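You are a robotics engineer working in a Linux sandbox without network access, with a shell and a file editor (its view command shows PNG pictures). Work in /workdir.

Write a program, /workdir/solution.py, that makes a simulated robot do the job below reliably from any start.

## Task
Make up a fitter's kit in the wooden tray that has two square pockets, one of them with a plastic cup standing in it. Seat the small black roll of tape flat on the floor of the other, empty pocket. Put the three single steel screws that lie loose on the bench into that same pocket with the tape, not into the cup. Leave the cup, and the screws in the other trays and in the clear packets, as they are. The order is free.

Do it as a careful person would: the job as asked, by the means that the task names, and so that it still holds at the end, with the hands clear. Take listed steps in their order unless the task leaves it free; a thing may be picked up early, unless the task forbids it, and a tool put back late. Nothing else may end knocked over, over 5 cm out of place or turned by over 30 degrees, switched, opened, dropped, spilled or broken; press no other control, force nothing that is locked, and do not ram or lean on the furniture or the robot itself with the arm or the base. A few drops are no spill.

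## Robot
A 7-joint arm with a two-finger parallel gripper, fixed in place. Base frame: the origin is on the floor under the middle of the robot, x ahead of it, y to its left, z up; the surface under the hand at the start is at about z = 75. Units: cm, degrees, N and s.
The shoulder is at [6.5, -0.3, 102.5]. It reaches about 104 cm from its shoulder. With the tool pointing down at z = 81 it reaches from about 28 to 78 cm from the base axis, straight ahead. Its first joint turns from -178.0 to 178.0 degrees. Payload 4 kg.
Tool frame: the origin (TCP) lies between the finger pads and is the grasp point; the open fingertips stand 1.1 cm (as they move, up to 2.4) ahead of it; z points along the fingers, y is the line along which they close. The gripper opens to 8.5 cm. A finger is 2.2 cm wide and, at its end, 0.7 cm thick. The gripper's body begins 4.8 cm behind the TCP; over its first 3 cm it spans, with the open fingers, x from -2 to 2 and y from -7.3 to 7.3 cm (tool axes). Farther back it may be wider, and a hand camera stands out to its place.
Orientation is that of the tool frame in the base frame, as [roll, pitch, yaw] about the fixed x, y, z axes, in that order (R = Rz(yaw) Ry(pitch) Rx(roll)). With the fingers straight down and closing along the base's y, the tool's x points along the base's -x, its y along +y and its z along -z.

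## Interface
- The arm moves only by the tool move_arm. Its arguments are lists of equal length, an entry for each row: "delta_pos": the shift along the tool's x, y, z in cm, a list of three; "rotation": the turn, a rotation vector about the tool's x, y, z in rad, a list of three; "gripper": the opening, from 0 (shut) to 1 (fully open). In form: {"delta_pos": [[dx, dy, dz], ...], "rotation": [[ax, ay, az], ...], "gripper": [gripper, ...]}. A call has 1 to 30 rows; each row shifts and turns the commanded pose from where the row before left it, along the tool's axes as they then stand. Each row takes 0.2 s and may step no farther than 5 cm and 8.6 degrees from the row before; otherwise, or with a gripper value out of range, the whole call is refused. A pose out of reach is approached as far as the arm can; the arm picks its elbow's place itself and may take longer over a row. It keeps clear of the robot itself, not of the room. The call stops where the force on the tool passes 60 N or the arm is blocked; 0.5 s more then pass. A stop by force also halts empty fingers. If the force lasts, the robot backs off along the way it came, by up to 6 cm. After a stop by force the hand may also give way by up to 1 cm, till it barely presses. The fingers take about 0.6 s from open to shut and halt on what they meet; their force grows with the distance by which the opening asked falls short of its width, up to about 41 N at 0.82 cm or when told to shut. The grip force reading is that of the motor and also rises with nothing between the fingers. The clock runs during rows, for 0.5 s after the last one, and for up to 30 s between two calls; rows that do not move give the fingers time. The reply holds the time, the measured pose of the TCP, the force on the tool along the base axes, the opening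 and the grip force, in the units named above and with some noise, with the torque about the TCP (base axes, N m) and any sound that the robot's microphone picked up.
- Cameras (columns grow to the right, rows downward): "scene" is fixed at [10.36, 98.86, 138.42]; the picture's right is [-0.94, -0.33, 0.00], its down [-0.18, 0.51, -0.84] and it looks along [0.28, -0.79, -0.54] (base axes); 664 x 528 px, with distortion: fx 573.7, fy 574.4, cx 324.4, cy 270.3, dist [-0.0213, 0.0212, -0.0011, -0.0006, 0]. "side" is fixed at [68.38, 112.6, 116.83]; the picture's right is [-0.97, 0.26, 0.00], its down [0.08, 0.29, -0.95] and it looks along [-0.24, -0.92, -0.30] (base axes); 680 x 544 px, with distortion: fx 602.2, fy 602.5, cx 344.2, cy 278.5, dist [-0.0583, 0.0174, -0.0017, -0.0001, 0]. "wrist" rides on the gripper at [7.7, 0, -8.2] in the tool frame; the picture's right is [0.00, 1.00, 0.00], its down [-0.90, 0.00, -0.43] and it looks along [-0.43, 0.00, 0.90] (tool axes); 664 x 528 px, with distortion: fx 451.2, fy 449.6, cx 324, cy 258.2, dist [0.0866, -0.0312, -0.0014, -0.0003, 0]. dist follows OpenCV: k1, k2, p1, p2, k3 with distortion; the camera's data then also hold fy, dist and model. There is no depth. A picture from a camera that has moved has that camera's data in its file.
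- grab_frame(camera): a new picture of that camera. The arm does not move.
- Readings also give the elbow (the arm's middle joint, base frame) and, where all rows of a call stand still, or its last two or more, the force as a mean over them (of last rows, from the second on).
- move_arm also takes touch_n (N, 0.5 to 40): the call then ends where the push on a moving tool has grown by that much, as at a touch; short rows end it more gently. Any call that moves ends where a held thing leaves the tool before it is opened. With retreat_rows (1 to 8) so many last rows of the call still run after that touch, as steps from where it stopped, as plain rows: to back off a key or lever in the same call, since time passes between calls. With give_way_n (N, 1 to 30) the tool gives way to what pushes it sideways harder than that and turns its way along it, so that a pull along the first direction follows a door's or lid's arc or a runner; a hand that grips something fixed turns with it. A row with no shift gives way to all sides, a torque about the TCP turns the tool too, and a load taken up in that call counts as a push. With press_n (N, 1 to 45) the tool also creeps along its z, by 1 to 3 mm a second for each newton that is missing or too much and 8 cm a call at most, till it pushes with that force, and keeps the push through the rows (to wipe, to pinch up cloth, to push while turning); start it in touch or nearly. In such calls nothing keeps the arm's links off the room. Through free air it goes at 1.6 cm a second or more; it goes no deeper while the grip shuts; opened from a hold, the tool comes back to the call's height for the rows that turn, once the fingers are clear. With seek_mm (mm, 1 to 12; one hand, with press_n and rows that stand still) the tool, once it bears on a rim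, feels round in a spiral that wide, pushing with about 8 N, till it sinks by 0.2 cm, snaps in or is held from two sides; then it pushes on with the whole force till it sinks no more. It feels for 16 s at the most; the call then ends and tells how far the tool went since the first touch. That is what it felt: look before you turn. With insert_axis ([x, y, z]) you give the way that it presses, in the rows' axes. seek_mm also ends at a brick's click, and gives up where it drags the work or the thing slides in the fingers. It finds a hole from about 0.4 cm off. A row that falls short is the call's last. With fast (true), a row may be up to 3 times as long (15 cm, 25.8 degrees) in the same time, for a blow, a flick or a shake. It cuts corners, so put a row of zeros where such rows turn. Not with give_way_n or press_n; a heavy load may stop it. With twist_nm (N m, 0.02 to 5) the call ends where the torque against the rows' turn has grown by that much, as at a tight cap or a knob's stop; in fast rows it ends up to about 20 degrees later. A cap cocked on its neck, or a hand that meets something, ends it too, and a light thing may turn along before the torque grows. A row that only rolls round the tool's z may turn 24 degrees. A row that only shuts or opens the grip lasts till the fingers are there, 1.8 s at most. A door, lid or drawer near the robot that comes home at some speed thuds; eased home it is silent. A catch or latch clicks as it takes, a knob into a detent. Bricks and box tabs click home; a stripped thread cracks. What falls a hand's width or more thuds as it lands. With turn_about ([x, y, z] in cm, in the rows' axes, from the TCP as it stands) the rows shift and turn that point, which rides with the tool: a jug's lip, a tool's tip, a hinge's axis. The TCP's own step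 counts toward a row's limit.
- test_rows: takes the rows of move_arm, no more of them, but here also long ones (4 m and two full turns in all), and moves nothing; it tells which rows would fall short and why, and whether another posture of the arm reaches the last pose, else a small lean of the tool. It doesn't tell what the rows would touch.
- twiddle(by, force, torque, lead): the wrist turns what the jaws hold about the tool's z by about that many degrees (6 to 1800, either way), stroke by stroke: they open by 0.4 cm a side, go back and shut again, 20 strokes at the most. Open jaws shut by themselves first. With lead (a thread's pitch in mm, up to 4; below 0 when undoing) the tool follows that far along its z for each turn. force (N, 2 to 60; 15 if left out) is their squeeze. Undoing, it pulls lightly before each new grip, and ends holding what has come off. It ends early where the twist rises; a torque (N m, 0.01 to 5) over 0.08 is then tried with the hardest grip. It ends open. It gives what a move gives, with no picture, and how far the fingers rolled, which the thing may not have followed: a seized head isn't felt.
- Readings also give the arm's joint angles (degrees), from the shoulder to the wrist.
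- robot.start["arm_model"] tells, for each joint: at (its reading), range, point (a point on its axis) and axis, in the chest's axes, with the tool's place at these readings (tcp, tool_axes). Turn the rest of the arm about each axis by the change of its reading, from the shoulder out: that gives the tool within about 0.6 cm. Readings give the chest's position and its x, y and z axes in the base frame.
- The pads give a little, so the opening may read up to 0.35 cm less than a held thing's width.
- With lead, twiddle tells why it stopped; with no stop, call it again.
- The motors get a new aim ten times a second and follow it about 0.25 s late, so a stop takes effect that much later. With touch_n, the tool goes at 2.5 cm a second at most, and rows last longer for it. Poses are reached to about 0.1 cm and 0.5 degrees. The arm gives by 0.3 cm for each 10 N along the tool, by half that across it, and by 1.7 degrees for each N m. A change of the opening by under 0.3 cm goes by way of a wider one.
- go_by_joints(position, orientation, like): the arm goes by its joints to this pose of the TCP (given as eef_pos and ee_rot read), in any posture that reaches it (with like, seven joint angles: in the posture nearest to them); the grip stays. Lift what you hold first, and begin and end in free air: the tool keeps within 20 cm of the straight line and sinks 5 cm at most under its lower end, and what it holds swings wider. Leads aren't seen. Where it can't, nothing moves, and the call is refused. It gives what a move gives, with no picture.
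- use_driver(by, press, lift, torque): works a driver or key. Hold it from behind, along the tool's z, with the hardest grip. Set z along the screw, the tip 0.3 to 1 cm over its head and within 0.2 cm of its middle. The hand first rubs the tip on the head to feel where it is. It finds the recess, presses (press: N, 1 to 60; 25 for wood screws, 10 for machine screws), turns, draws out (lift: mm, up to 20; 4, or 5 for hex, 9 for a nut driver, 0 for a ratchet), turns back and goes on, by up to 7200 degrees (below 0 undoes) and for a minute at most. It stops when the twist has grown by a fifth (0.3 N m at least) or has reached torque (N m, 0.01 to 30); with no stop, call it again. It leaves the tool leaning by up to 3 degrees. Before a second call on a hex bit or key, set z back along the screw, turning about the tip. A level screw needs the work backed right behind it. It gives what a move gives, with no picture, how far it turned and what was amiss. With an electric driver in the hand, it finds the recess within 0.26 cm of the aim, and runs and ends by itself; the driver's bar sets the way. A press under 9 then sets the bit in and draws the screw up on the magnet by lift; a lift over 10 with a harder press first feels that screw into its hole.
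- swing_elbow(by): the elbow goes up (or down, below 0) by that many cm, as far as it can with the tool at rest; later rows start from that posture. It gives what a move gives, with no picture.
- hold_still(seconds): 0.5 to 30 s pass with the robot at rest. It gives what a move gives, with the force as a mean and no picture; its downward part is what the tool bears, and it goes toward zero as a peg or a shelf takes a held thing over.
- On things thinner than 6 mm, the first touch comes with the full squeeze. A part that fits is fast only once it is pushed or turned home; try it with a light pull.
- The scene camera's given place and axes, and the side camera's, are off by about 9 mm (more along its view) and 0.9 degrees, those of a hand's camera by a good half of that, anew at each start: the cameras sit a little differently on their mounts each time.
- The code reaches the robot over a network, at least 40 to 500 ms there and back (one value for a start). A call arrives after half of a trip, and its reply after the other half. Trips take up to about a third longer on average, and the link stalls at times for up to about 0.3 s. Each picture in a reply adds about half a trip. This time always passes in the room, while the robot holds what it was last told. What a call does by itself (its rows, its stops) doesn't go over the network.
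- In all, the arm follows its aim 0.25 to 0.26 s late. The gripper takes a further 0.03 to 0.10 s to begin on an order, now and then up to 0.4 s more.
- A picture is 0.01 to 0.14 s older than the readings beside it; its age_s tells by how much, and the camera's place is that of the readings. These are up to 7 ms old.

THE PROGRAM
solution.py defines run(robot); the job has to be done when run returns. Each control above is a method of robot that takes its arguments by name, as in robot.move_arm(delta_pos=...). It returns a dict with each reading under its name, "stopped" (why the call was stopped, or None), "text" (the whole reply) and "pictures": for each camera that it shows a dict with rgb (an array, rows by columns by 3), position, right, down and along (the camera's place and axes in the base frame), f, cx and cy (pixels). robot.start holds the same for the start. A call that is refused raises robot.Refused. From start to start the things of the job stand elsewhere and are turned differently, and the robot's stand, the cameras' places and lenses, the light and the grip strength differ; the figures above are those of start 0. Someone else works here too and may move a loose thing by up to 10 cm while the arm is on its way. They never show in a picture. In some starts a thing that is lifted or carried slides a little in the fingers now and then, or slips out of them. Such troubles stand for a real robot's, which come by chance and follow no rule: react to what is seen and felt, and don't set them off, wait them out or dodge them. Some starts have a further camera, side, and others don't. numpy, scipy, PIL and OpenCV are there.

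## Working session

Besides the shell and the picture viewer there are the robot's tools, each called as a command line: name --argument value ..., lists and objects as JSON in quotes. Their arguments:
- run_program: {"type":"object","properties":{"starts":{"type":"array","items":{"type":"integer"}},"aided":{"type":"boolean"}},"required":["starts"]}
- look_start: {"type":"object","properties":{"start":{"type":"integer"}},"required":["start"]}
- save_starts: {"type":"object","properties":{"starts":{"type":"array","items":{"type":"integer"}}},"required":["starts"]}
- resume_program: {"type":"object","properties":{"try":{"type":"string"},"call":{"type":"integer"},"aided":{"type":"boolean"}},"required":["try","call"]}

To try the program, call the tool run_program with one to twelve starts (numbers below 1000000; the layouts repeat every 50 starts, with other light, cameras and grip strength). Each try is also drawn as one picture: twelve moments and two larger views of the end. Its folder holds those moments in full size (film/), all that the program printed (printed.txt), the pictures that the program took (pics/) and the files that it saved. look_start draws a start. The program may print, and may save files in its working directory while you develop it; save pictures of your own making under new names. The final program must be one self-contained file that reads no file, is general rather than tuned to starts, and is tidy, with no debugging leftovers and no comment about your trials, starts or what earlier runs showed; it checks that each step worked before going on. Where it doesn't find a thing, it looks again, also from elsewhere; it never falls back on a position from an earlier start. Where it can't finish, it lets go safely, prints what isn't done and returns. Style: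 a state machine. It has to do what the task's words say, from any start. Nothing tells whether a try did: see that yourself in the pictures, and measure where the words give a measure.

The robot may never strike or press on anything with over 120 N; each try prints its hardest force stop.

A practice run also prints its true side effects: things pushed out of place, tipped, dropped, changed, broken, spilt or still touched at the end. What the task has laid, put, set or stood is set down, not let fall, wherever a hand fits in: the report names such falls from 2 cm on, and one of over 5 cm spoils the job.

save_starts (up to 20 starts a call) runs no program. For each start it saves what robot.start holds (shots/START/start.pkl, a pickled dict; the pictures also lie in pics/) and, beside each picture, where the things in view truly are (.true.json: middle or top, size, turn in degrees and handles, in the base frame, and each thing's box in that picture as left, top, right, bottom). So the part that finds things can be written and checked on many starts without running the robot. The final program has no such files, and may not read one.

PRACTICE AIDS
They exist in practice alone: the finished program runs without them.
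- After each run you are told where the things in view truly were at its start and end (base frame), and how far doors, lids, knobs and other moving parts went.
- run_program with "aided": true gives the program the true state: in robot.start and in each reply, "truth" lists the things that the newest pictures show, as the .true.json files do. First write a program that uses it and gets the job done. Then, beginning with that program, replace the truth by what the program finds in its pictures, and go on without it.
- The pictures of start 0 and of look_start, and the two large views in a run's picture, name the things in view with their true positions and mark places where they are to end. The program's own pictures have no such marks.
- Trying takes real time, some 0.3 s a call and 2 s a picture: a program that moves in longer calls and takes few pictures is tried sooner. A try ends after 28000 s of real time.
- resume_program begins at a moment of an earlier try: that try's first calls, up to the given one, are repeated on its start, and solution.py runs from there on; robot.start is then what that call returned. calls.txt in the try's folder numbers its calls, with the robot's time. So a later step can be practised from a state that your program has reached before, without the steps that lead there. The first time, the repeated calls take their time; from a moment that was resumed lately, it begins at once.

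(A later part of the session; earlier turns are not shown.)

View /tmp/m_scene_0.png

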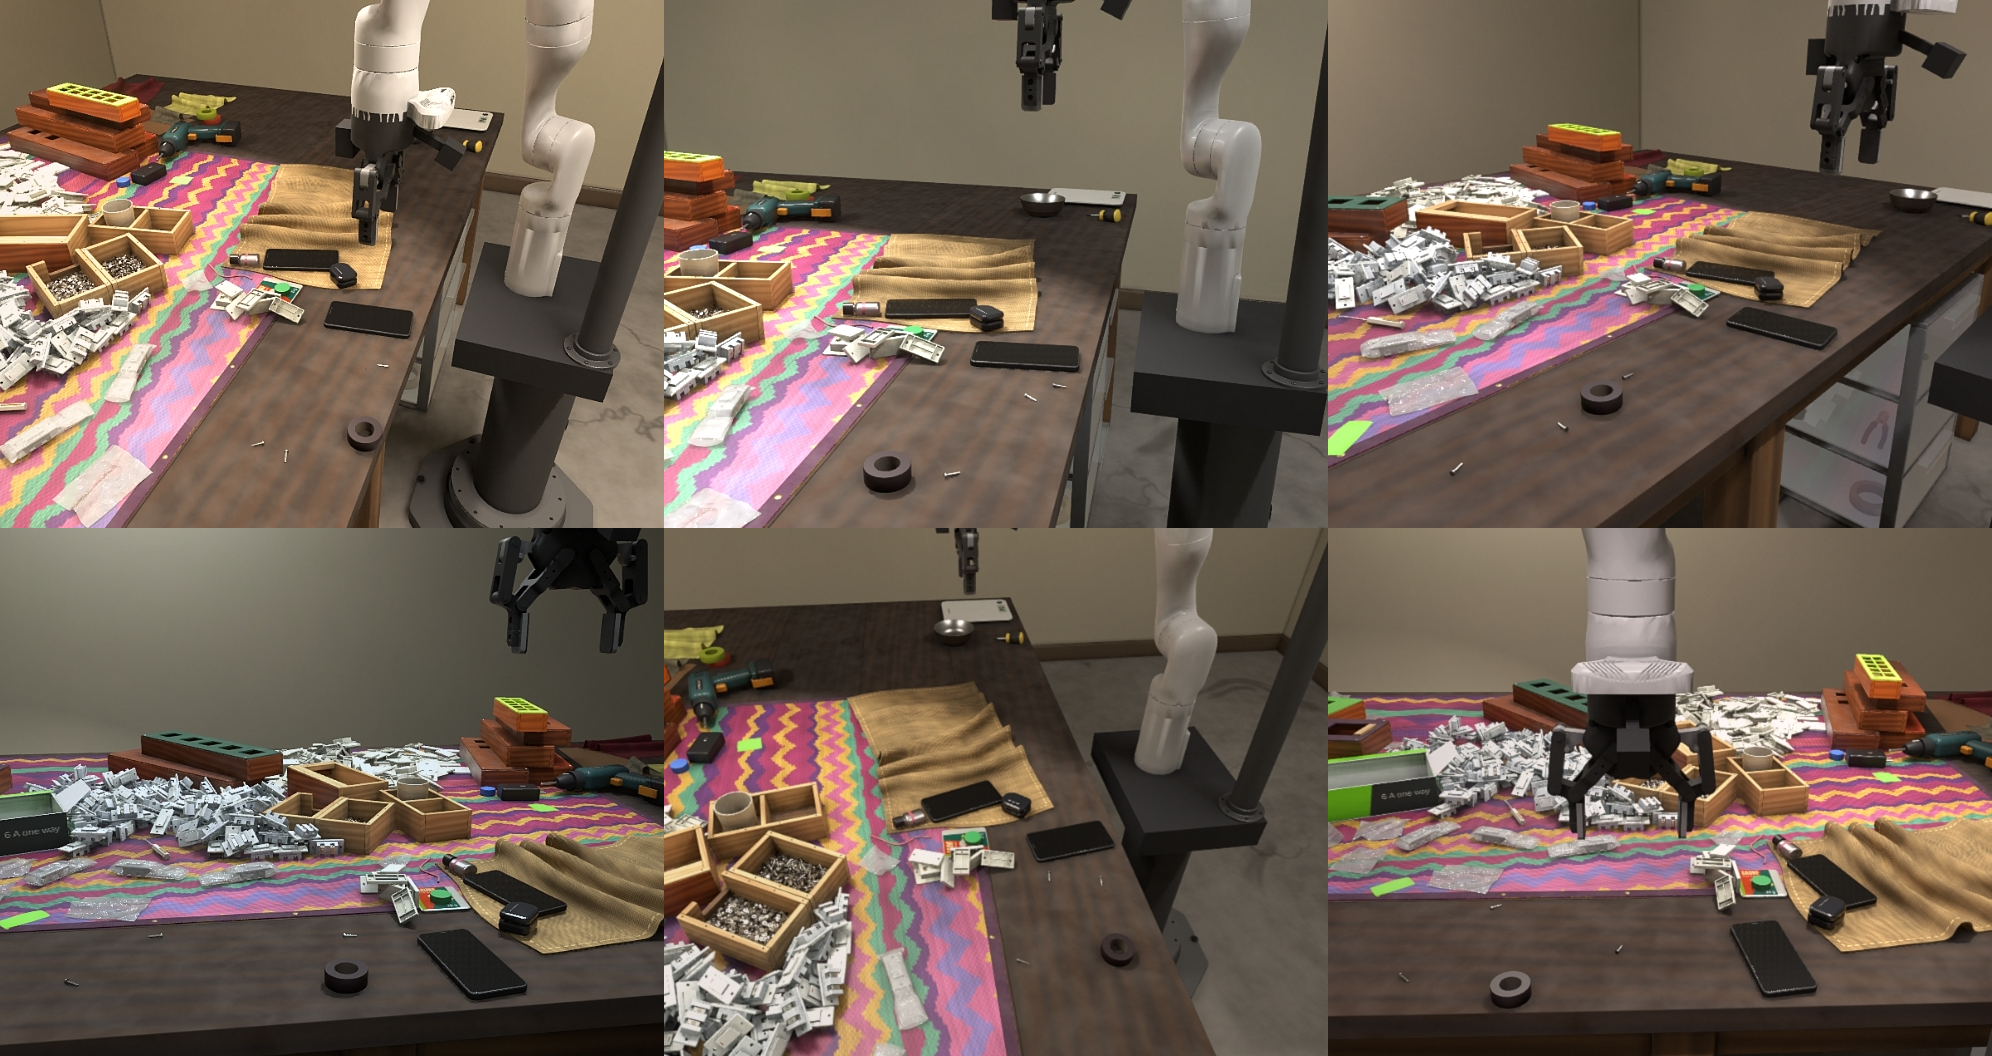

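View /tmp/m_wrist_0.png

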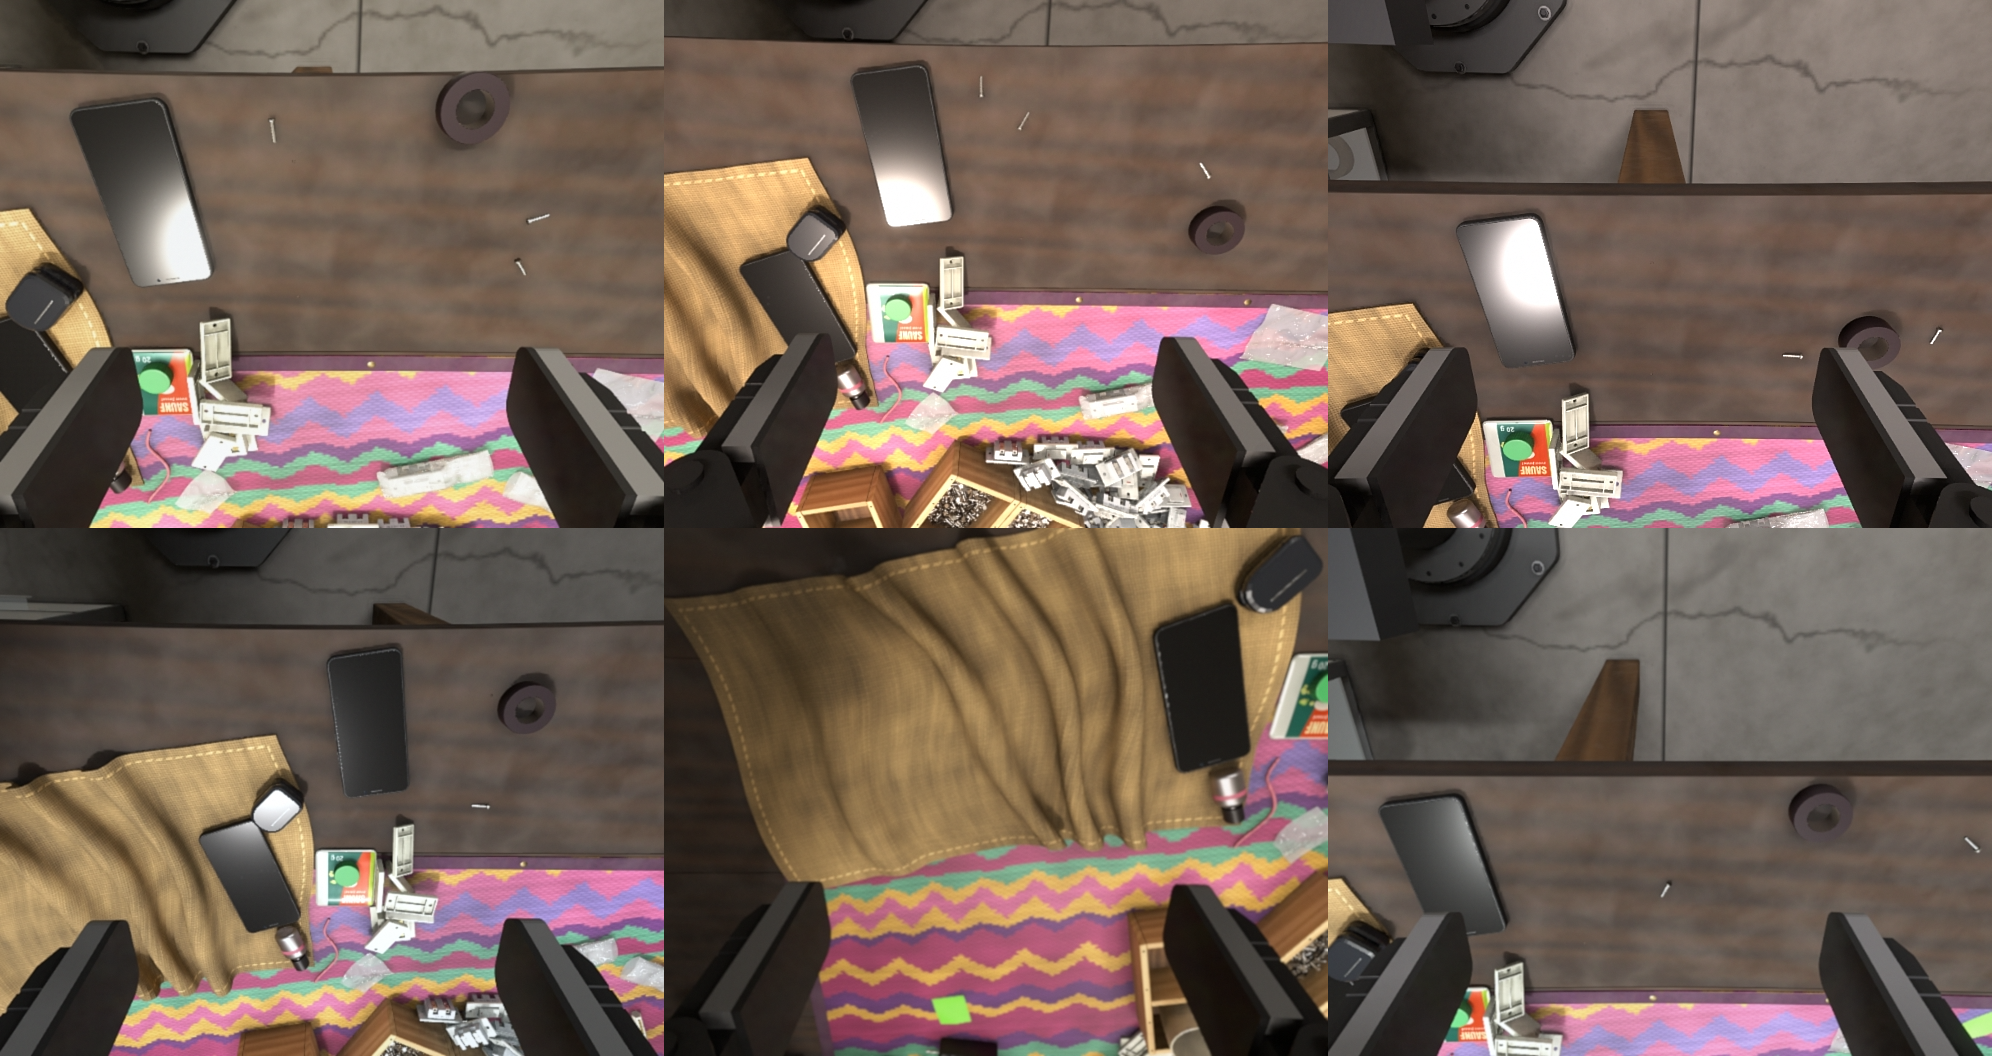

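View /tmp/m_scene_6.png

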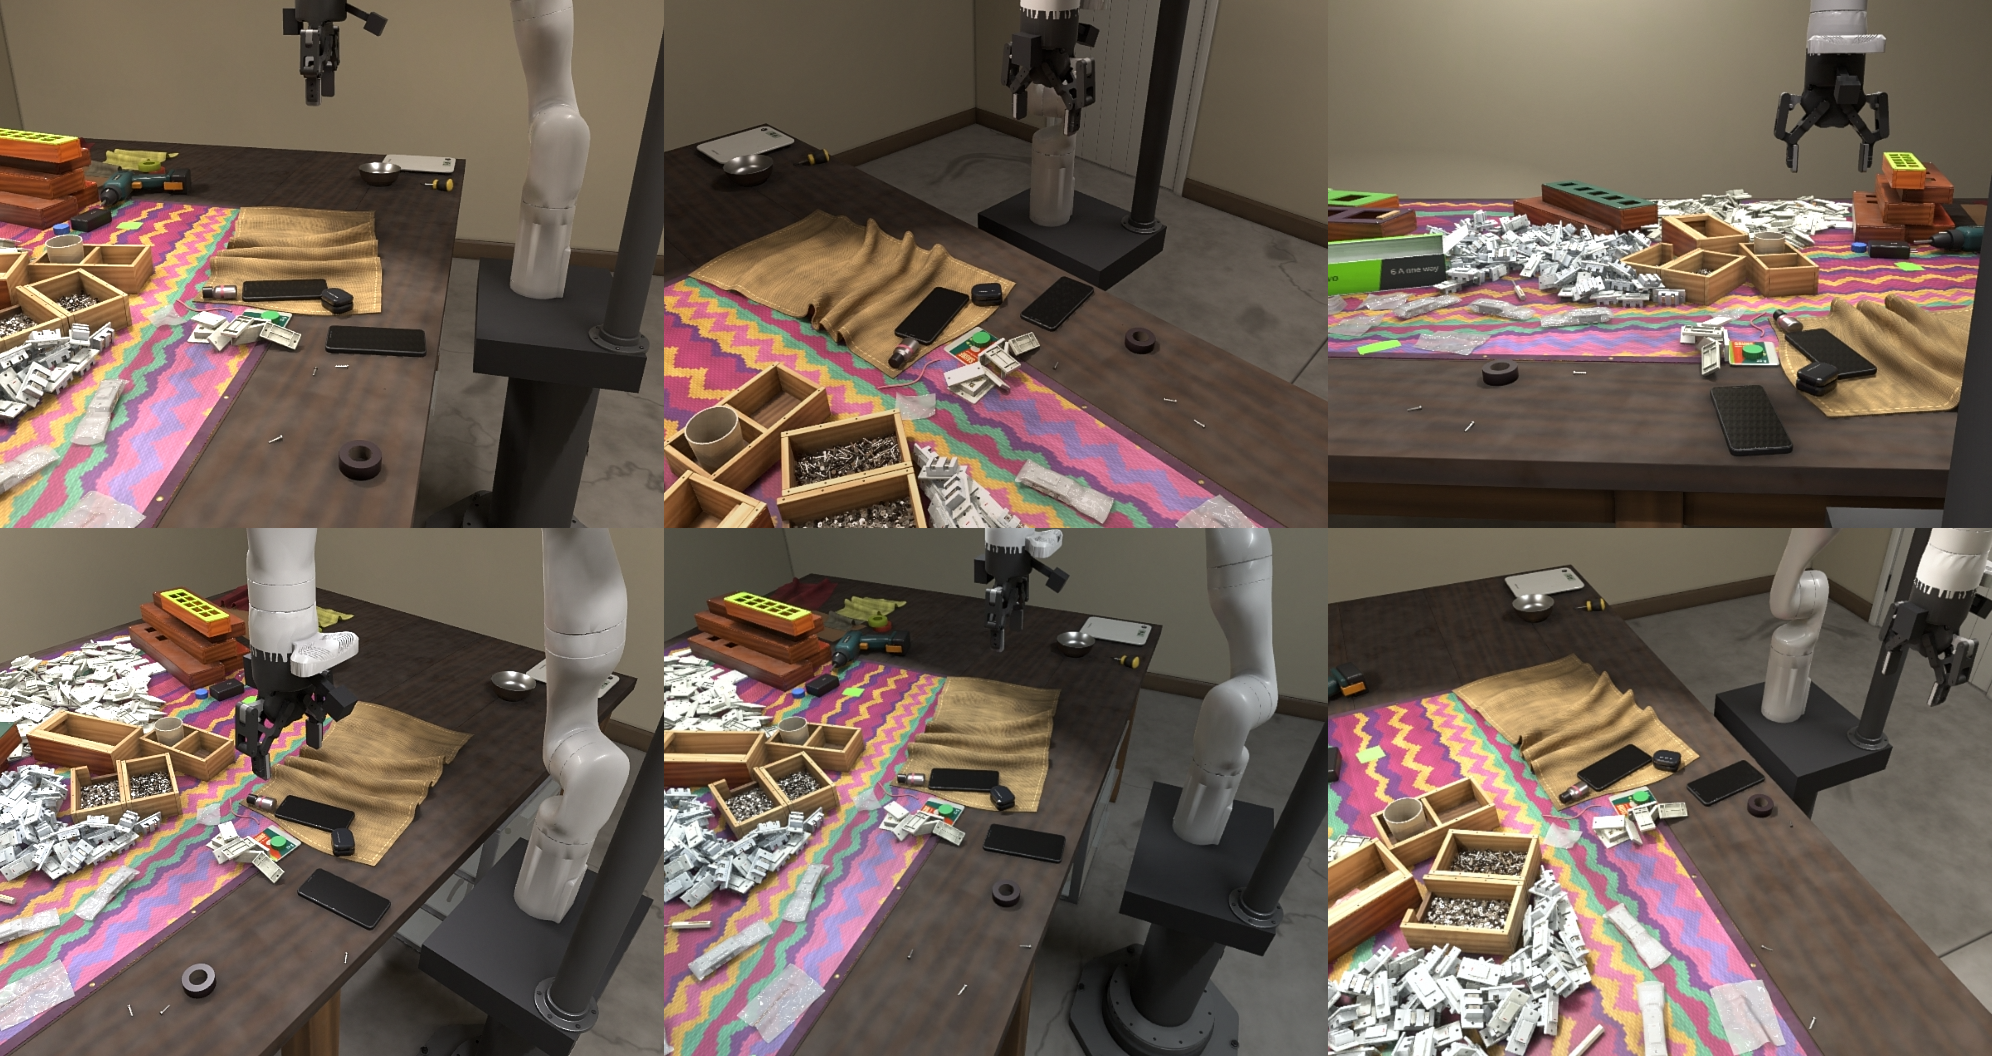

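View /tmp/m_wrist_6.png

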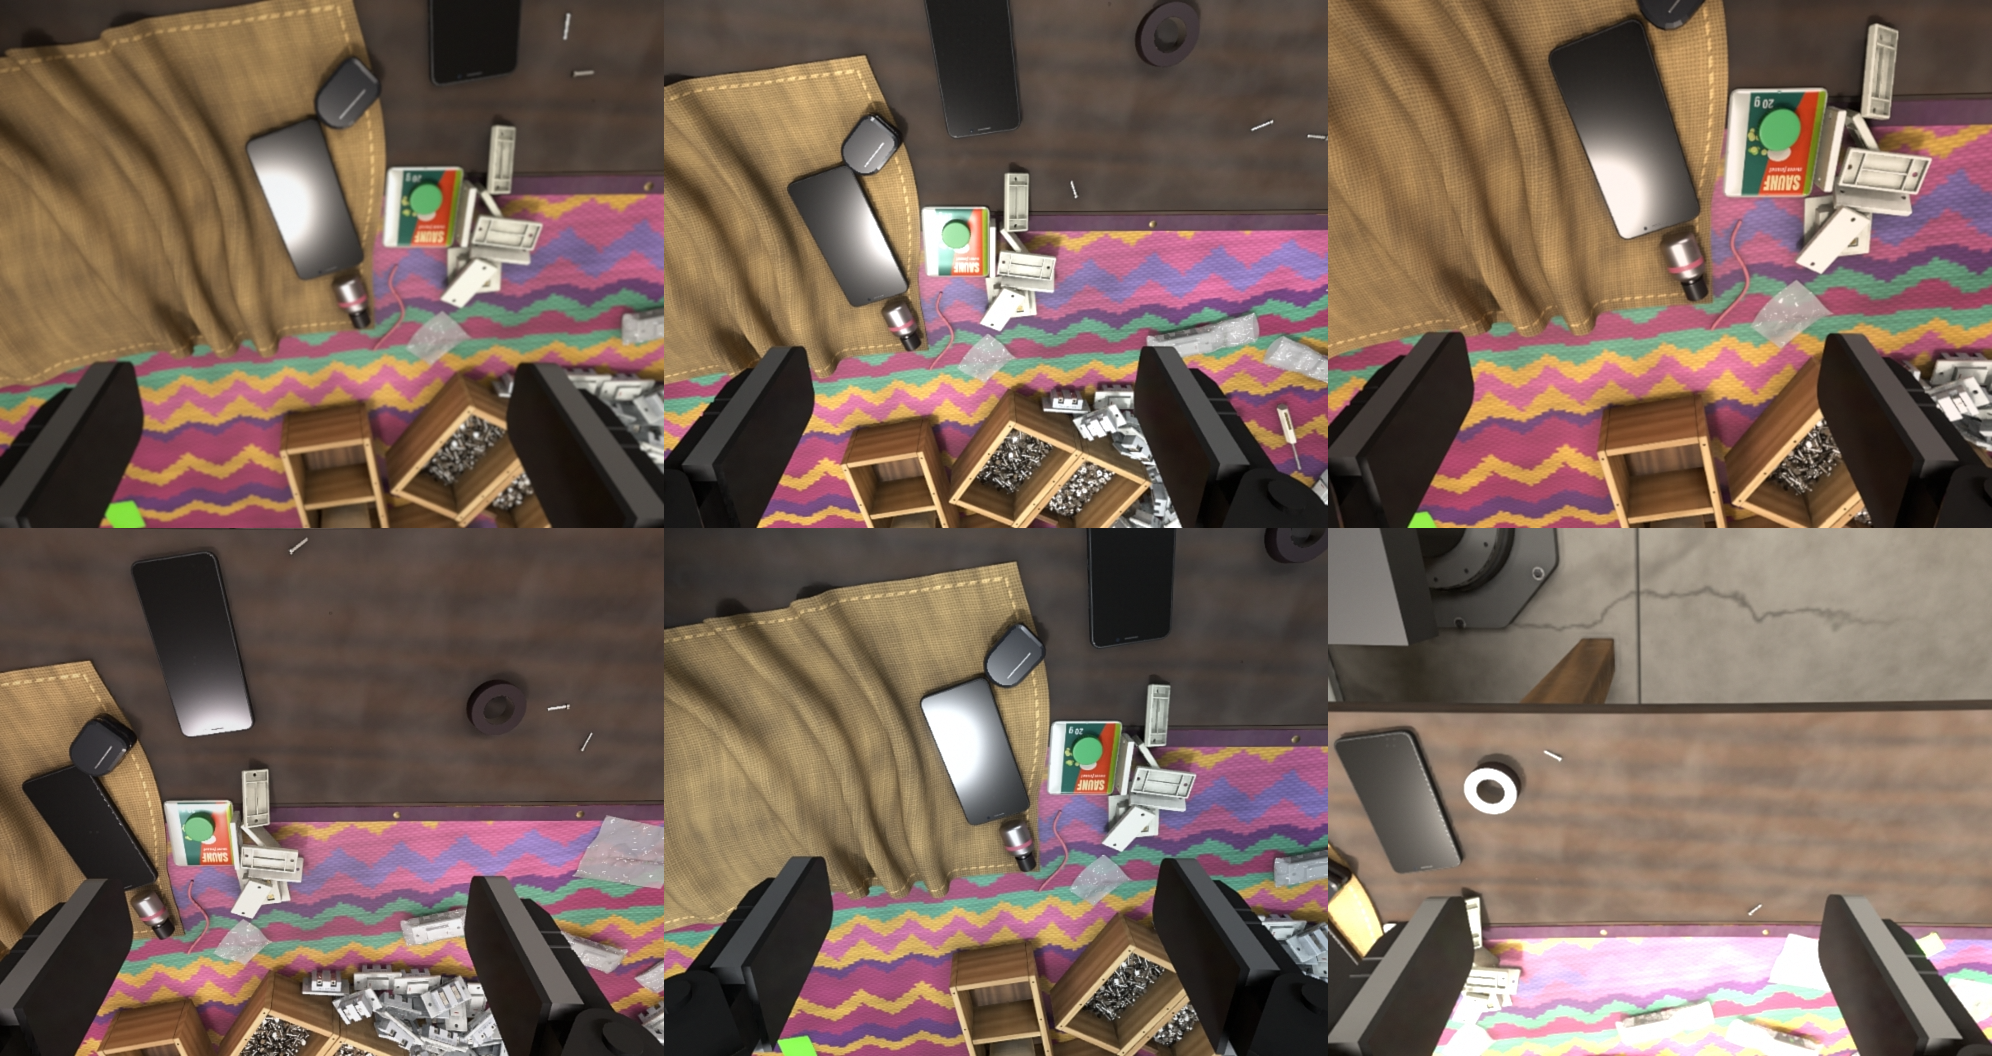

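look_start --start 14

```text
t: 0.0
eef_pos: [53.56, 0.99, 102.74]
ee_rot: [-180.0, 0.0, -180.0]
contact_force: [-0.1, -0.5, 0.7]
moment: [0.02, 0.01, -0.01]
opening: 8.51
finger_force: 0.0
joint angles: [-34.7, 39.2, -68.4, 78.1, 36.1, 86.1, 148.9]
elbow: [26.98, -15.71, 135.36]
chest position: [0.01, 0.02, 102.49]
chest axes: [[1.0, -0.0002, 0.0], [0.0002, 1.0, 0.0], [0.0, 0.0, 1.0]]
pictures: runs/002_start14/pics/000_scene.png, runs/002_start14/pics/000_wrist.png, runs/002_start14/pics/000_side.png
```

View /workdir/runs/002_start14/pics/000_wrist.png

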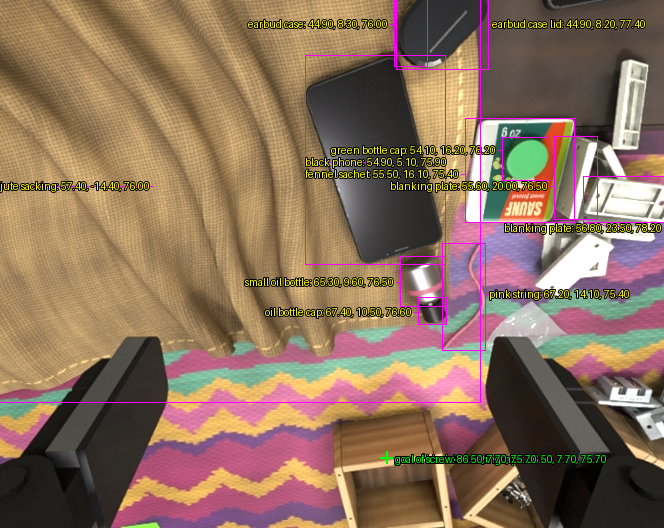

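```bash
cd /workdir; ls runs runs/*; python3 -c "
import pickle,json,glob
import numpy as np, cv2
for i in range(20):
    seen={}
    for f in glob.glob(f'shots/{i}/pics/*.true.json'):
        for t in json.load(open(f))['things']:
            seen[t['name']]=t
    print(i,[(k,seen[k].get('centre')) for k in ('spare phone','earbud case','green bottle cap') if k in seen])
im=cv2.imread('shots/7/pics/000_scene.png')[330:528,0:270]
im2=cv2.imread('shots/11/pics/000_scene.png')[230:428,0:270]
cv2.imwrite('/tmp/a.png',cv2.resize(np.hstack([im,im2]),None,fx=3.5,fy=3.5,interpolation=cv2.INTER_CUBIC))
"
```

```text
runs:
002_start14

runs/002_start14:
pics
0 [('spare phone', [31.4, 23.2, 75.5]), ('earbud case', [39.9, 13.3, 76.0]), ('green bottle cap', [49.1, 21.2, 76.2])]
1 [('spare phone', [31.4, 23.2, 75.5]), ('earbud case', [39.9, 13.3, 76.0]), ('green bottle cap', [49.1, 21.2, 76.2])]
2 [('spare phone', [36.4, 28.2, 75.5]), ('earbud case', [44.9, 18.4, 76.0]), ('green bottle cap', [54.1, 26.2, 76.2])]
3 [('spare phone', [36.4, 28.2, 75.5]), ('earbud case', [44.9, 18.3, 76.0]), ('green bottle cap', [54.1, 26.2, 76.2])]
4 [('earbud case', [39.9, 13.3, 76.0])]
5 [('spare phone', [36.4, 23.2, 75.5])]
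6 [('spare phone', [31.4, 28.2, 75.5]), ('earbud case', [39.9, 18.4, 76.0]), ('green bottle cap', [49.1, 26.2, 76.2])]
7 [('spare phone', [31.4, 23.2, 75.5]), ('earbud case', [39.9, 13.3, 76.0]), ('green bottle cap', [49.1, 21.2, 76.2])]
8 [('earbud case', [39.9, 18.3, 76.0]), ('green bottle cap', [49.1, 26.2, 76.2])]
9 [('spare phone', [31.4, 23.2, 75.5]), ('earbud case', [39.9, 13.3, 76.0]), ('green bottle cap', [49.1, 21.2, 76.2])]
10 [('spare phone', [36.4, 18.2, 75.5]), ('earbud case', [44.9, 8.3, 76.0]), ('green bottle cap', [54.1, 16.2, 76.2])]
11 [('spare phone', [31.4, 18.2, 75.5])]
12 [('earbud case', [39.9, 13.4, 76.0]), ('green bottle cap', [49.1, 21.2, 76.2])]
13 [('earbud case', [39.9, 8.3, 76.0]), ('green bottle cap', [49.1, 16.2, 76.2])]
14 [('earbud case', [44.9, 8.3, 76.0]), ('green bottle cap', [54.1, 16.2, 76.2])]
15 [('spare phone', [31.4, 23.2, 75.5]), ('earbud case', [39.9, 13.4, 76.0]), ('green bottle cap', [49.1, 21.2, 76.2])]
16 [('earbud case', [39.9, 8.3, 76.0]), ('green bottle cap', [49.1, 16.2, 76.2])]
17 [('earbud case', [39.9, 13.4, 76.0]), ('green bottle cap', [49.1, 21.2, 76.2])]
18 [('spare phone', [36.4, 23.2, 75.5]), ('earbud case', [44.9, 13.3, 76.0]), ('green bottle cap', [54.1, 21.2, 76.2])]
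19 [('spare phone', [31.4, 23.2, 75.5]), ('earbud case', [39.9, 13.3, 76.0]), ('green bottle cap', [49.1, 21.2, 76.2])]
```

View /tmp/a.png

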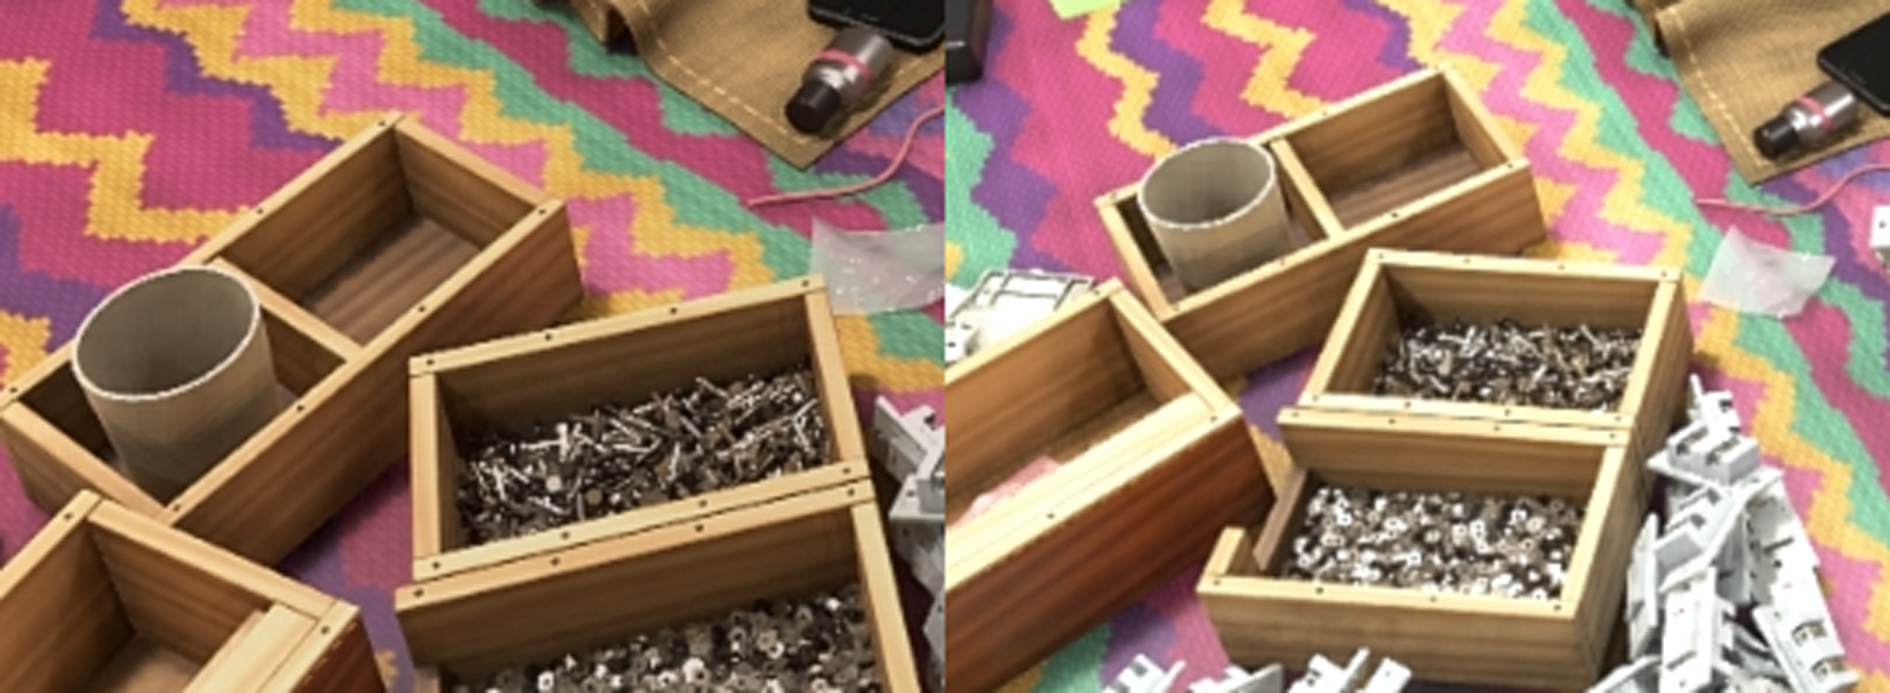

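```bash
mkdir -p /workdir/dev; cd /workdir; cat > dev/base.py <<'EOF'
import time, pickle
import numpy as np, cv2
from scipy.spatial.transform import Rotation as Rot

def lean(heading, tilt, spin=0.0):
    """Tool pointing down, leaning outwards by tilt toward heading; tool x points along heading+spin."""
    down = Rot.from_euler('xyz', [180, 0, heading + spin], degrees=True)
    h = np.radians(heading)
    return Rot.from_rotvec(np.radians(tilt) * np.array([np.sin(h), -np.cos(h), 0])) * down

def heading_of(p):
    return np.degrees(np.arctan2(p[1], p[0] - 6.0))

class Arm:
    def __init__(s, robot):
        s.r = robot; s.last = robot.start; s.grip = 1.0
        s.sync()
    def sync(s):
        s.p = np.array(s.last['eef_pos'], float); s.R = Rot.from_euler('xyz', s.last['ee_rot'], degrees=True)
    def rows(s, way, step=4.5, turn=8.0):
        dp, dr = [], []
        p, R = s.p, s.R
        for q, Q in way:
            q = np.array(q, float)
            rv = (R.inv() * Q).as_rotvec()
            n = max(1, int(np.ceil(max(np.linalg.norm(q - p) / step, np.degrees(np.linalg.norm(rv)) / turn))))
            d = (q - p) / n
            for i in range(n):
                dp.append(R.inv().apply(d).tolist()); dr.append((rv / n).tolist())
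                R = R * Rot.from_rotvec(rv / n)
            p = q
        return dp, dr
    def go(s, way, grip=None, step=4.5, still=0, **kw):
        if grip is not None: s.grip = grip
        dp, dr = s.rows(way, step)
        dp += [[0,0,0]]*still; dr += [[0,0,0]]*still
        for i in range(0, len(dp), 30):
            t=time.time()
            s.last = s.r.move_arm(delta_pos=dp[i:i+30], rotation=dr[i:i+30], gripper=[s.grip] * len(dp[i:i+30]), **kw)
            print('--- aim', np.round(way[-1][0],2), np.round(way[-1][1].as_euler('xyz',degrees=True),1), 'real %.1f'%(time.time()-t), list(s.last['pictures']), s.last['stopped'])
            print(s.last['text'])
            if s.last['stopped']:
                s.sync(); return s.last
        s.p, s.R = np.array(way[-1][0], float), way[-1][1]
        return s.last
EOF
cat dev/base.py > solution.py; cat >> solution.py <<'EOF'

def run(robot):
    print([a for a in dir(robot) if not a.startswith('_')])
    a = Arm(robot)
    p=np.array([35,40,112.])
    a.go([(p, lean(heading_of(p),10,70)),(p, lean(heading_of(p),25))])
    t=time.time(); r=robot.grab_frame(camera='wrist'); print('grab',time.time()-t, r.keys(), r['text'])
    p=np.array([55,25,112.]); a.go([(p, lean(heading_of(p),25))])
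    p=np.array([70,10,112.]); a.go([(p, lean(heading_of(p),40))])
    p=np.array([80,12,100.]); a.go([(p, lean(heading_of(p),35))], grip=0.56)
    p=np.array([81,12.7,90.]); a.go([(p, lean(heading_of(p),22))], grip=0.1)
    print(a.last.get('truth'))
    p=np.array([70,12.7,92.]); a.go([(p, lean(heading_of(p),40))], grip=1)
    p=np.array([24.2,48.2,85.]); a.go([((50,30,100),lean(30,20)),(p, lean(heading_of(p),20))], grip=1)
    p=np.array([33.1,55.1,80.]); a.go([(p, lean(heading_of(p),0))], grip=0.2)
    a.go([(p, lean(heading_of(p),0))], grip=0.0, still=3)
    dp,dr=a.rows([((86.5,17.7,90),lean(12,0))],step=100,turn=100)
    print(robot.test_rows(delta_pos=dp,rotation=dr,gripper=[0]*len(dp)))
EOF
```

```text
(no output)
```

run_program --starts '[0]' --aided true

```text
start 0: the program ran to its end; ended at 26 s after 11 calls; force stops 0; side effects: none; picture: runs/003_start0/film.png
truly, at the start (base frame, cm): black insulating tape middle [24.2, 48.2, 75.9], turned 8.0 degrees; screw middle [37.6, 54.6, 75.2], turned -146.0 degrees; screw middle [33.1, 55.1, 75.2], turned -72.0 degrees; screw middle [25.8, 33.5, 75.2], turned -175.0 degrees; spare phone middle [31.4, 23.2, 75.5], turned -82.0 degrees; blanking plate middle [45.4, 27.4, 76.8], turned 180.0 degrees; blanking plate middle [51.8, 28.5, 78.2], turned -97.0 degrees; blanking plate middle [50.3, 27.7, 76.6], turned 37.0 degrees; earbud case lid middle [39.9, 13.2, 77.4], turned to -0.0 degrees (shut 0.0, open 100.0); blanking plate middle [50.6, 25.0, 76.5], turned -180.0 degrees; green bottle cap middle [49.1, 21.2, 76.2], turned -90.0 degrees; earbud case middle [39.9, 13.3, 76.0], turned -42.0 degrees; blanking plate middle [54.2, 28.9, 76.4], turned -97.0 degrees; fennel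 sachet middle [50.5, 21.1, 75.4], its own corners [[46.4, 24.6, 75.4], [46.4, 17.6, 75.4], [54.5, 17.6, 75.4], [54.5, 24.6, 75.4]], 100% lying open; blanking plate middle [57.6, 26.1, 77.4], turned 152.0 degrees; socket insert middle [57.1, 27.2, 76.0], turned 7.0 degrees
truly, at the end (base frame, cm): black insulating tape middle [24.2, 48.2, 75.9], turned 8.0 degrees; screw middle [37.6, 54.6, 75.2], turned -146.0 degrees; screw middle [33.1, 55.1, 75.2], turned -72.0 degrees; screw middle [25.8, 33.5, 75.2], turned -175.0 degrees; clear wrapper middle [53.4, 67.5, 75.4], its own corners [[56.3, 61.8, 75.2], [58.0, 71.7, 75.2], [51.0, 73.3, 75.5], [48.5, 63.6, 75.2]], 98% lying open; packed screw middle [61.2, 52.4, 75.5], turned -76.0 degrees; wrapped screw packet middle [61.6, 52.4, 75.7], its own corners [[63.4, 50.8, 75.7], [62.5, 54.6, 75.6], [59.7, 53.9, 75.7], [60.7, 50.2, 75.7]], 100% lying open; packed screw middle [62.0, 52.3, 75.5], turned 112.0 degrees; clear switch sleeve middle [62.4, 49.2, 76.1], its own corners [[66.0, 44.1, 76.2], [62.8, 55.6, 75.9], [58.9, 54.6, 75.9], [61.9, 42.9, 76.2]], 83% lying open; blanking plate middle [45.4, 27.4, 76.8], turned 180.0 degrees; piano switch rocker middle [62.9, 47.3, 77.1], turned to 0.0 degrees (shut 0.0, open 10.0); wrapped piano switch middle [62.9, 47.3, 76.1], turned 105.0 degrees; packed screw middle [64.5, 60.7, 75.5], turned -105.0 degrees; spare phone middle [31.4, 23.2, 75.5], turned -82.0 degrees; blanking plate middle [50.3, 27.7, 76.6], turned 37.0 degrees; blanking plate middle [51.8, 28.5, 78.2], turned -97.0 degrees
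truly, parts that move: earbud case lid turns from 0 (shut) to 100 (open) degrees: -0 at the start, -0 to -0 on the way, -0 at the end; piano switch rocker turns from 0 (shut) to 10 (open) degrees: 0 at the start, 0 to 0 on the way, 0 at the end
[1.8, 0.6, 0.5], 'yaw': -146.0, 'tilt': 5, 'foot_top_z': [74.9, 75.5]}, {'name': 'screw', 'centre': [33.1, 55.1, 75.2], 'size': [1.8, 0.6, 0.5], 'yaw': -72.0, 'tilt': 5, 'foot_top_z': [74.9, 75.5]}, {'name': 'screw', 'centre': [25.8, 33.5, 75.2], 'size': [1.8, 0.6, 0.5], 'yaw': -175.0, 'tilt': 5, 'foot_top_z': [74.9, 75.5]}, {'name': 'clear wrapper', 'centre': [53.4, 67.5, 75.4], 'corners': [[58.0, 71.7, 75.2], [51.0, 73.3, 75.5], [48.5, 63.6, 75.2], [56.3, 61.8, 75.2]], 'top_z': 76.6, 'own_corners': [[56.3, 61.8, 75.2], [58.0, 71.7, 75.2], [51.0, 73.3, 75.5], [48.5, 63.6, 75.2]], 'lies_open': 0.98}, {'name': 'packed screw', 'centre': [61.2, 52.4, 75.5], 'size': [1.8, 0.6, 0.5], 'yaw': -76.0, 'tilt': 6, 'foot_top_z': [75.1, 75.8]}, {'name': 'wrapped screw packet', 'centre': [61.6, 52.4, 75.7], 'corners': [[63.4, 50.8, 75.7], [62.5, 54.6, 75.6], [59.7, 53.9, 75.7], [60.7, 50.2, 75.7]], 'top_z': 76.1, 'own_corners': [[63.4, 50.8, 75.7], [62.5, 54.6, 75.6], [59.7, 53.9, 75.7], [60.7, 50.2, 75.7]], 'lies_open': 1.0}, {'name': 'packed screw', 'centre': [62.0, 52.3, 75.5], 'size': [1.8, 0.6, 0.5], 'yaw': 112.0, 'tilt': 6, 'foot_top_z': [75.1, 75.8]}, {'name': 'clear switch sleeve', 'centre': [62.4, 49.2, 76.1], 'corners': [[66.0, 44.1, 76.2], [62.8, 55.6, 75.9], [58.9, 54.6, 75.9], [61.9, 42.9, 76.2]], 'top_z': 77.4, 'own_corners': [[66.0, 44.1, 76.2], [62.8, 55.6, 75.9], [58.9, 54.6, 75.9], [61.9, 42.9, 76.2]], 'lies_open': 0.83}, {'name': 'blanking plate', 'centre': [45.4, 27.4, 76.8], 'size': [5.8, 2.7, 0.6], 'yaw': 180.0, 'tilt': 142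, 'foot_top_z': [75.0, 78.6]}, {'name': 'piano switch rocker', 'centre': [62.9, 47.3, 77.1], 'handles': [[62.7, 48.1, 77.3]], 'moves': 'turns', 'axis': [-0.97, -0.26, 0.0], 'pivot': [62.9, 47.3, 76.9], 'now': 0.0, 'shut_open': [0.0, 10.0]}, {'name': 'wrapped piano switch', 'centre': [62.9, 47.3, 76.1], 'size': [5.8, 2.7, 1.7], 'yaw': 105.0, 'tilt': 0, 'foot_top_z': [75.2, 77.0]}, {'name': 'packed screw', 'centre': [64.5, 60.7, 75.5], 'size': [1.8, 0.6, 0.5], 'yaw': -105.0, 'tilt': 7, 'foot_top_z': [75.1, 75.8]}, {'name': 'spare phone', 'centre': [31.4, 23.2, 75.5], 'size': [7.2, 15.2, 0.9], 'yaw': -82.0, 'tilt': 0, 'foot_top_z': [75.0, 75.9]}, {'name': 'blanking plate', 'centre': [50.3, 27.7, 76.6], 'size': [5.8, 2.7, 0.6], 'yaw': 37.0, 'tilt': 90, 'foot_top_z': [75.2, 77.9]}, {'name': 'blanking plate', 'centre': [51.8, 28.5, 78.2], 'size': [5.8, 2.7, 0.6], 'yaw': -97.0, 'tilt': 180, 'foot_top_z': [77.9, 78.5]}], 'pictures': {}}
```

```bash
cd /workdir; ls runs/003_start0 runs/003_start0/*; cut -c1-400 runs/003_start0/printed.txt | grep -v "^chest\|^moment\|^truth"; cat runs/003_start0/calls.txt | cut -c1-200
```

```text
runs/003_start0/calls.txt
runs/003_start0/film.png
runs/003_start0/printed.txt
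runs/003_start0/solution.py

runs/003_start0:
calls.txt
film
film.png
pics
printed.txt
solution.py

runs/003_start0/film:
00_0s.png
01_0s.png
02_7s.png
03_7s.png
04_13s.png
05_13s.png
06_20s.png
07_20s.png
08_25s.png
09_25s.png
10_26s.png
11_26s.png

runs/003_start0/pics:
000_scene.json
000_scene.png
000_side.json
000_side.png
000_wrist.json
000_wrist.png
002_wrist.json
002_wrist.png
['Refused', 'start']
--- aim [ 35.  40. 112.] [180.  -25.   54.1] real 4.5 [] None
t: 4.1
eef_pos: [34.98, 40.13, 111.98]
ee_rot: [-179.7, -25.1, 54.1]
contact_force: [0.4, -0.9, -0.6]
opening: 8.48
finger_force: 0.0
joint angles: [66.4, 6.9, 14.7, 91.0, -3.4, 57.2, 3.2]
elbow: [8.67, 4.51, 144.22]
joints allow a turn about the tool's z of: [180.0, -170.0]
grab 1.5062878131866455 dict_keys(['stopped', 'text', 'taken', 'truth', 'pictures']) taken
--- aim [ 55.  25. 112.] [180. -25.  27.] real 2.6 [] None
t: 7.5
eef_pos: [55.09, 25.1, 112.07]
ee_rot: [179.8, -25.1, 27.2]
contact_force: [-0.3, 0.6, 0.1]
opening: 8.48
finger_force: 0.0
joint angles: [48.9, 15.4, 29.9, 81.7, -11.4, 60.1, 9.1]
elbow: [13.7, 8.31, 143.08]
joints allow a turn about the tool's z of: [220.0, -180.0]
--- aim [ 70.  10. 112.] [180.  -40.    8.9] real 2.3 [] None
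t: 9.6
eef_pos: [70.07, 10.05, 112.46]
ee_rot: [-180.0, -40.1, 8.7]
contact_force: [-0.9, -0.2, -0.2]
opening: 8.48
finger_force: 0.0
joint angles: [32.1, 21.0, 34.2, 82.4, -22.7, 41.2, 16.8]
elbow: [19.3, 7.57, 141.66]
joints allow a turn about the tool's z of: [220.0, -210.0]
--- aim [ 80.  12. 100.] [180.  -35.    9.2] real 1.4 [] None
t: 11.5
eef_pos: [80.09, 12.09, 99.92]
ee_rot: [-179.9, -34.7, 9.1]
contact_force: [-0.6, 0.5, 0.2]
opening: 4.8
finger_force: 0.1
joint angles: [23.7, 42.2, 29.4, 67.1, -31.3, 42.0, 19.5]
elbow: [32.4, 10.92, 133.79]
joints allow a turn about the tool's z of: [210.0, -210.0]
--- aim [81.  12.7 90. ] [180.  -22.    9.6] real 1.2 [] None
t: 13.0
eef_pos: [81.08, 12.67, 90.03]
ee_rot: [179.9, -22.0, 9.6]
contact_force: [-0.6, -0.2, -0.2]
opening: 0.82
finger_force: 0.1
joint angles: [20.2, 55.8, 28.6, 51.6, -29.2, 55.8, 14.1]
elbow: [38.84, 11.37, 125.91]
joints allow a turn about the tool's z of: [200.0, -190.0]
[{'name': 'black insulating tape', 'centre': [24.2, 48.2, 75.9], 'size': [4.9, 4.7, 1.8], 'yaw': 8.0, 'tilt': 0, 'foot_top_z': [75.0, 76.8]}, {'name': 'screw', 'centre': [37.6, 54.6, 75.2], 'size': [1.8, 0.6, 0.5], 'yaw': -146.0, 'tilt': 5, 'foot_top_z': [74.9, 75.5]}, {'name': 'screw', 'centre': [33.1, 55.1, 75.2], 'size': [1.8, 0.6, 0.5], 'yaw': -72.0, 'tilt': 5, 'foot_top_z': [74.9, 75.5]}, {'n
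--- aim [70.  12.7 92. ] [180.  -40.   11.2] real 3.1 [] None
t: 15.5
eef_pos: [70.15, 12.81, 92.09]
ee_rot: [179.9, -39.9, 11.4]
contact_force: [1.0, 0.5, -0.5]
opening: 8.49
finger_force: 0.0
joint angles: [19.3, 33.3, 12.1, 101.4, -48.3, 8.6, 45.4]
elbow: [28.05, 7.06, 137.52]
joints allow a turn about the tool's z of: [240.0, -240.0]
--- aim [24.2 48.2 85. ] [180.  -20.   69.3] real 3.3 [] None
t: 20.2
eef_pos: [24.4, 47.99, 85.2]
ee_rot: [179.9, -20.0, 69.3]
contact_force: [0.3, -1.0, -0.3]
opening: 8.49
finger_force: 0.1
joint angles: [80.6, 30.6, 16.5, 111.6, -25.6, 20.5, 24.1]
elbow: [10.18, 21.19, 138.23]
joints allow a turn about the tool's z of: [240.0, -230.0]
--- aim [33.1 55.1 80. ] [180.    0.   63.8] real 2.4 [] None
t: 22.6
eef_pos: [33.21, 55.06, 79.93]
ee_rot: [179.8, -0.1, 63.7]
contact_force: [-1.1, 0.4, 0.0]
opening: 1.67
finger_force: 0.0
joint angles: [70.5, 54.9, 14.6, 66.4, -13.4, 60.3, 8.4]
elbow: [18.03, 32.1, 126.79]
joints allow a turn about the tool's z of: [210.0, -200.0]
--- aim [33.1 55.1 80. ] [180.    0.   63.8] real 1.9 [] None
t: 25.2
eef_pos: [33.25, 54.98, 79.93]
ee_rot: [179.8, -0.1, 63.7]
contact_force: [0.4, -0.6, 0.2]
mean force: [0.13, 0.08, -0.06]
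opening: 0.03
finger_force: 32.8
joint angles: [70.4, 54.8, 14.6, 66.6, -13.4, 60.1, 8.6]
elbow: [18.18, 32.46, 126.78]
joints allow a turn about the tool's z of: [210.0, -200.0]
{'stopped': None, 'text': 'would fall short: row 1 (row 1: joint 4 at its end (1 is at the shoulder); short by 17.2 cm and 13.0 degrees; no clear posture reaches the last pose from here; it does with the tool turned by [6.0, -29.0, 0.0] degrees about the base axes)', 'would fall short': 'row 1 (row 1: joint 4 at its end (1 is at the shoulder); short by 17.2 cm and 13.0 degrees; no clear posture re
1 4.1 s move_arm
2 4.5 s grab_frame
3 7.5 s move_arm
4 9.6 s move_arm
5 11.5 s move_arm
6 13.0 s move_arm
7 15.5 s move_arm
8 20.2 s move_arm
9 22.6 s move_arm
10 25.2 s move_arm
11 25.6 s test_rows
```

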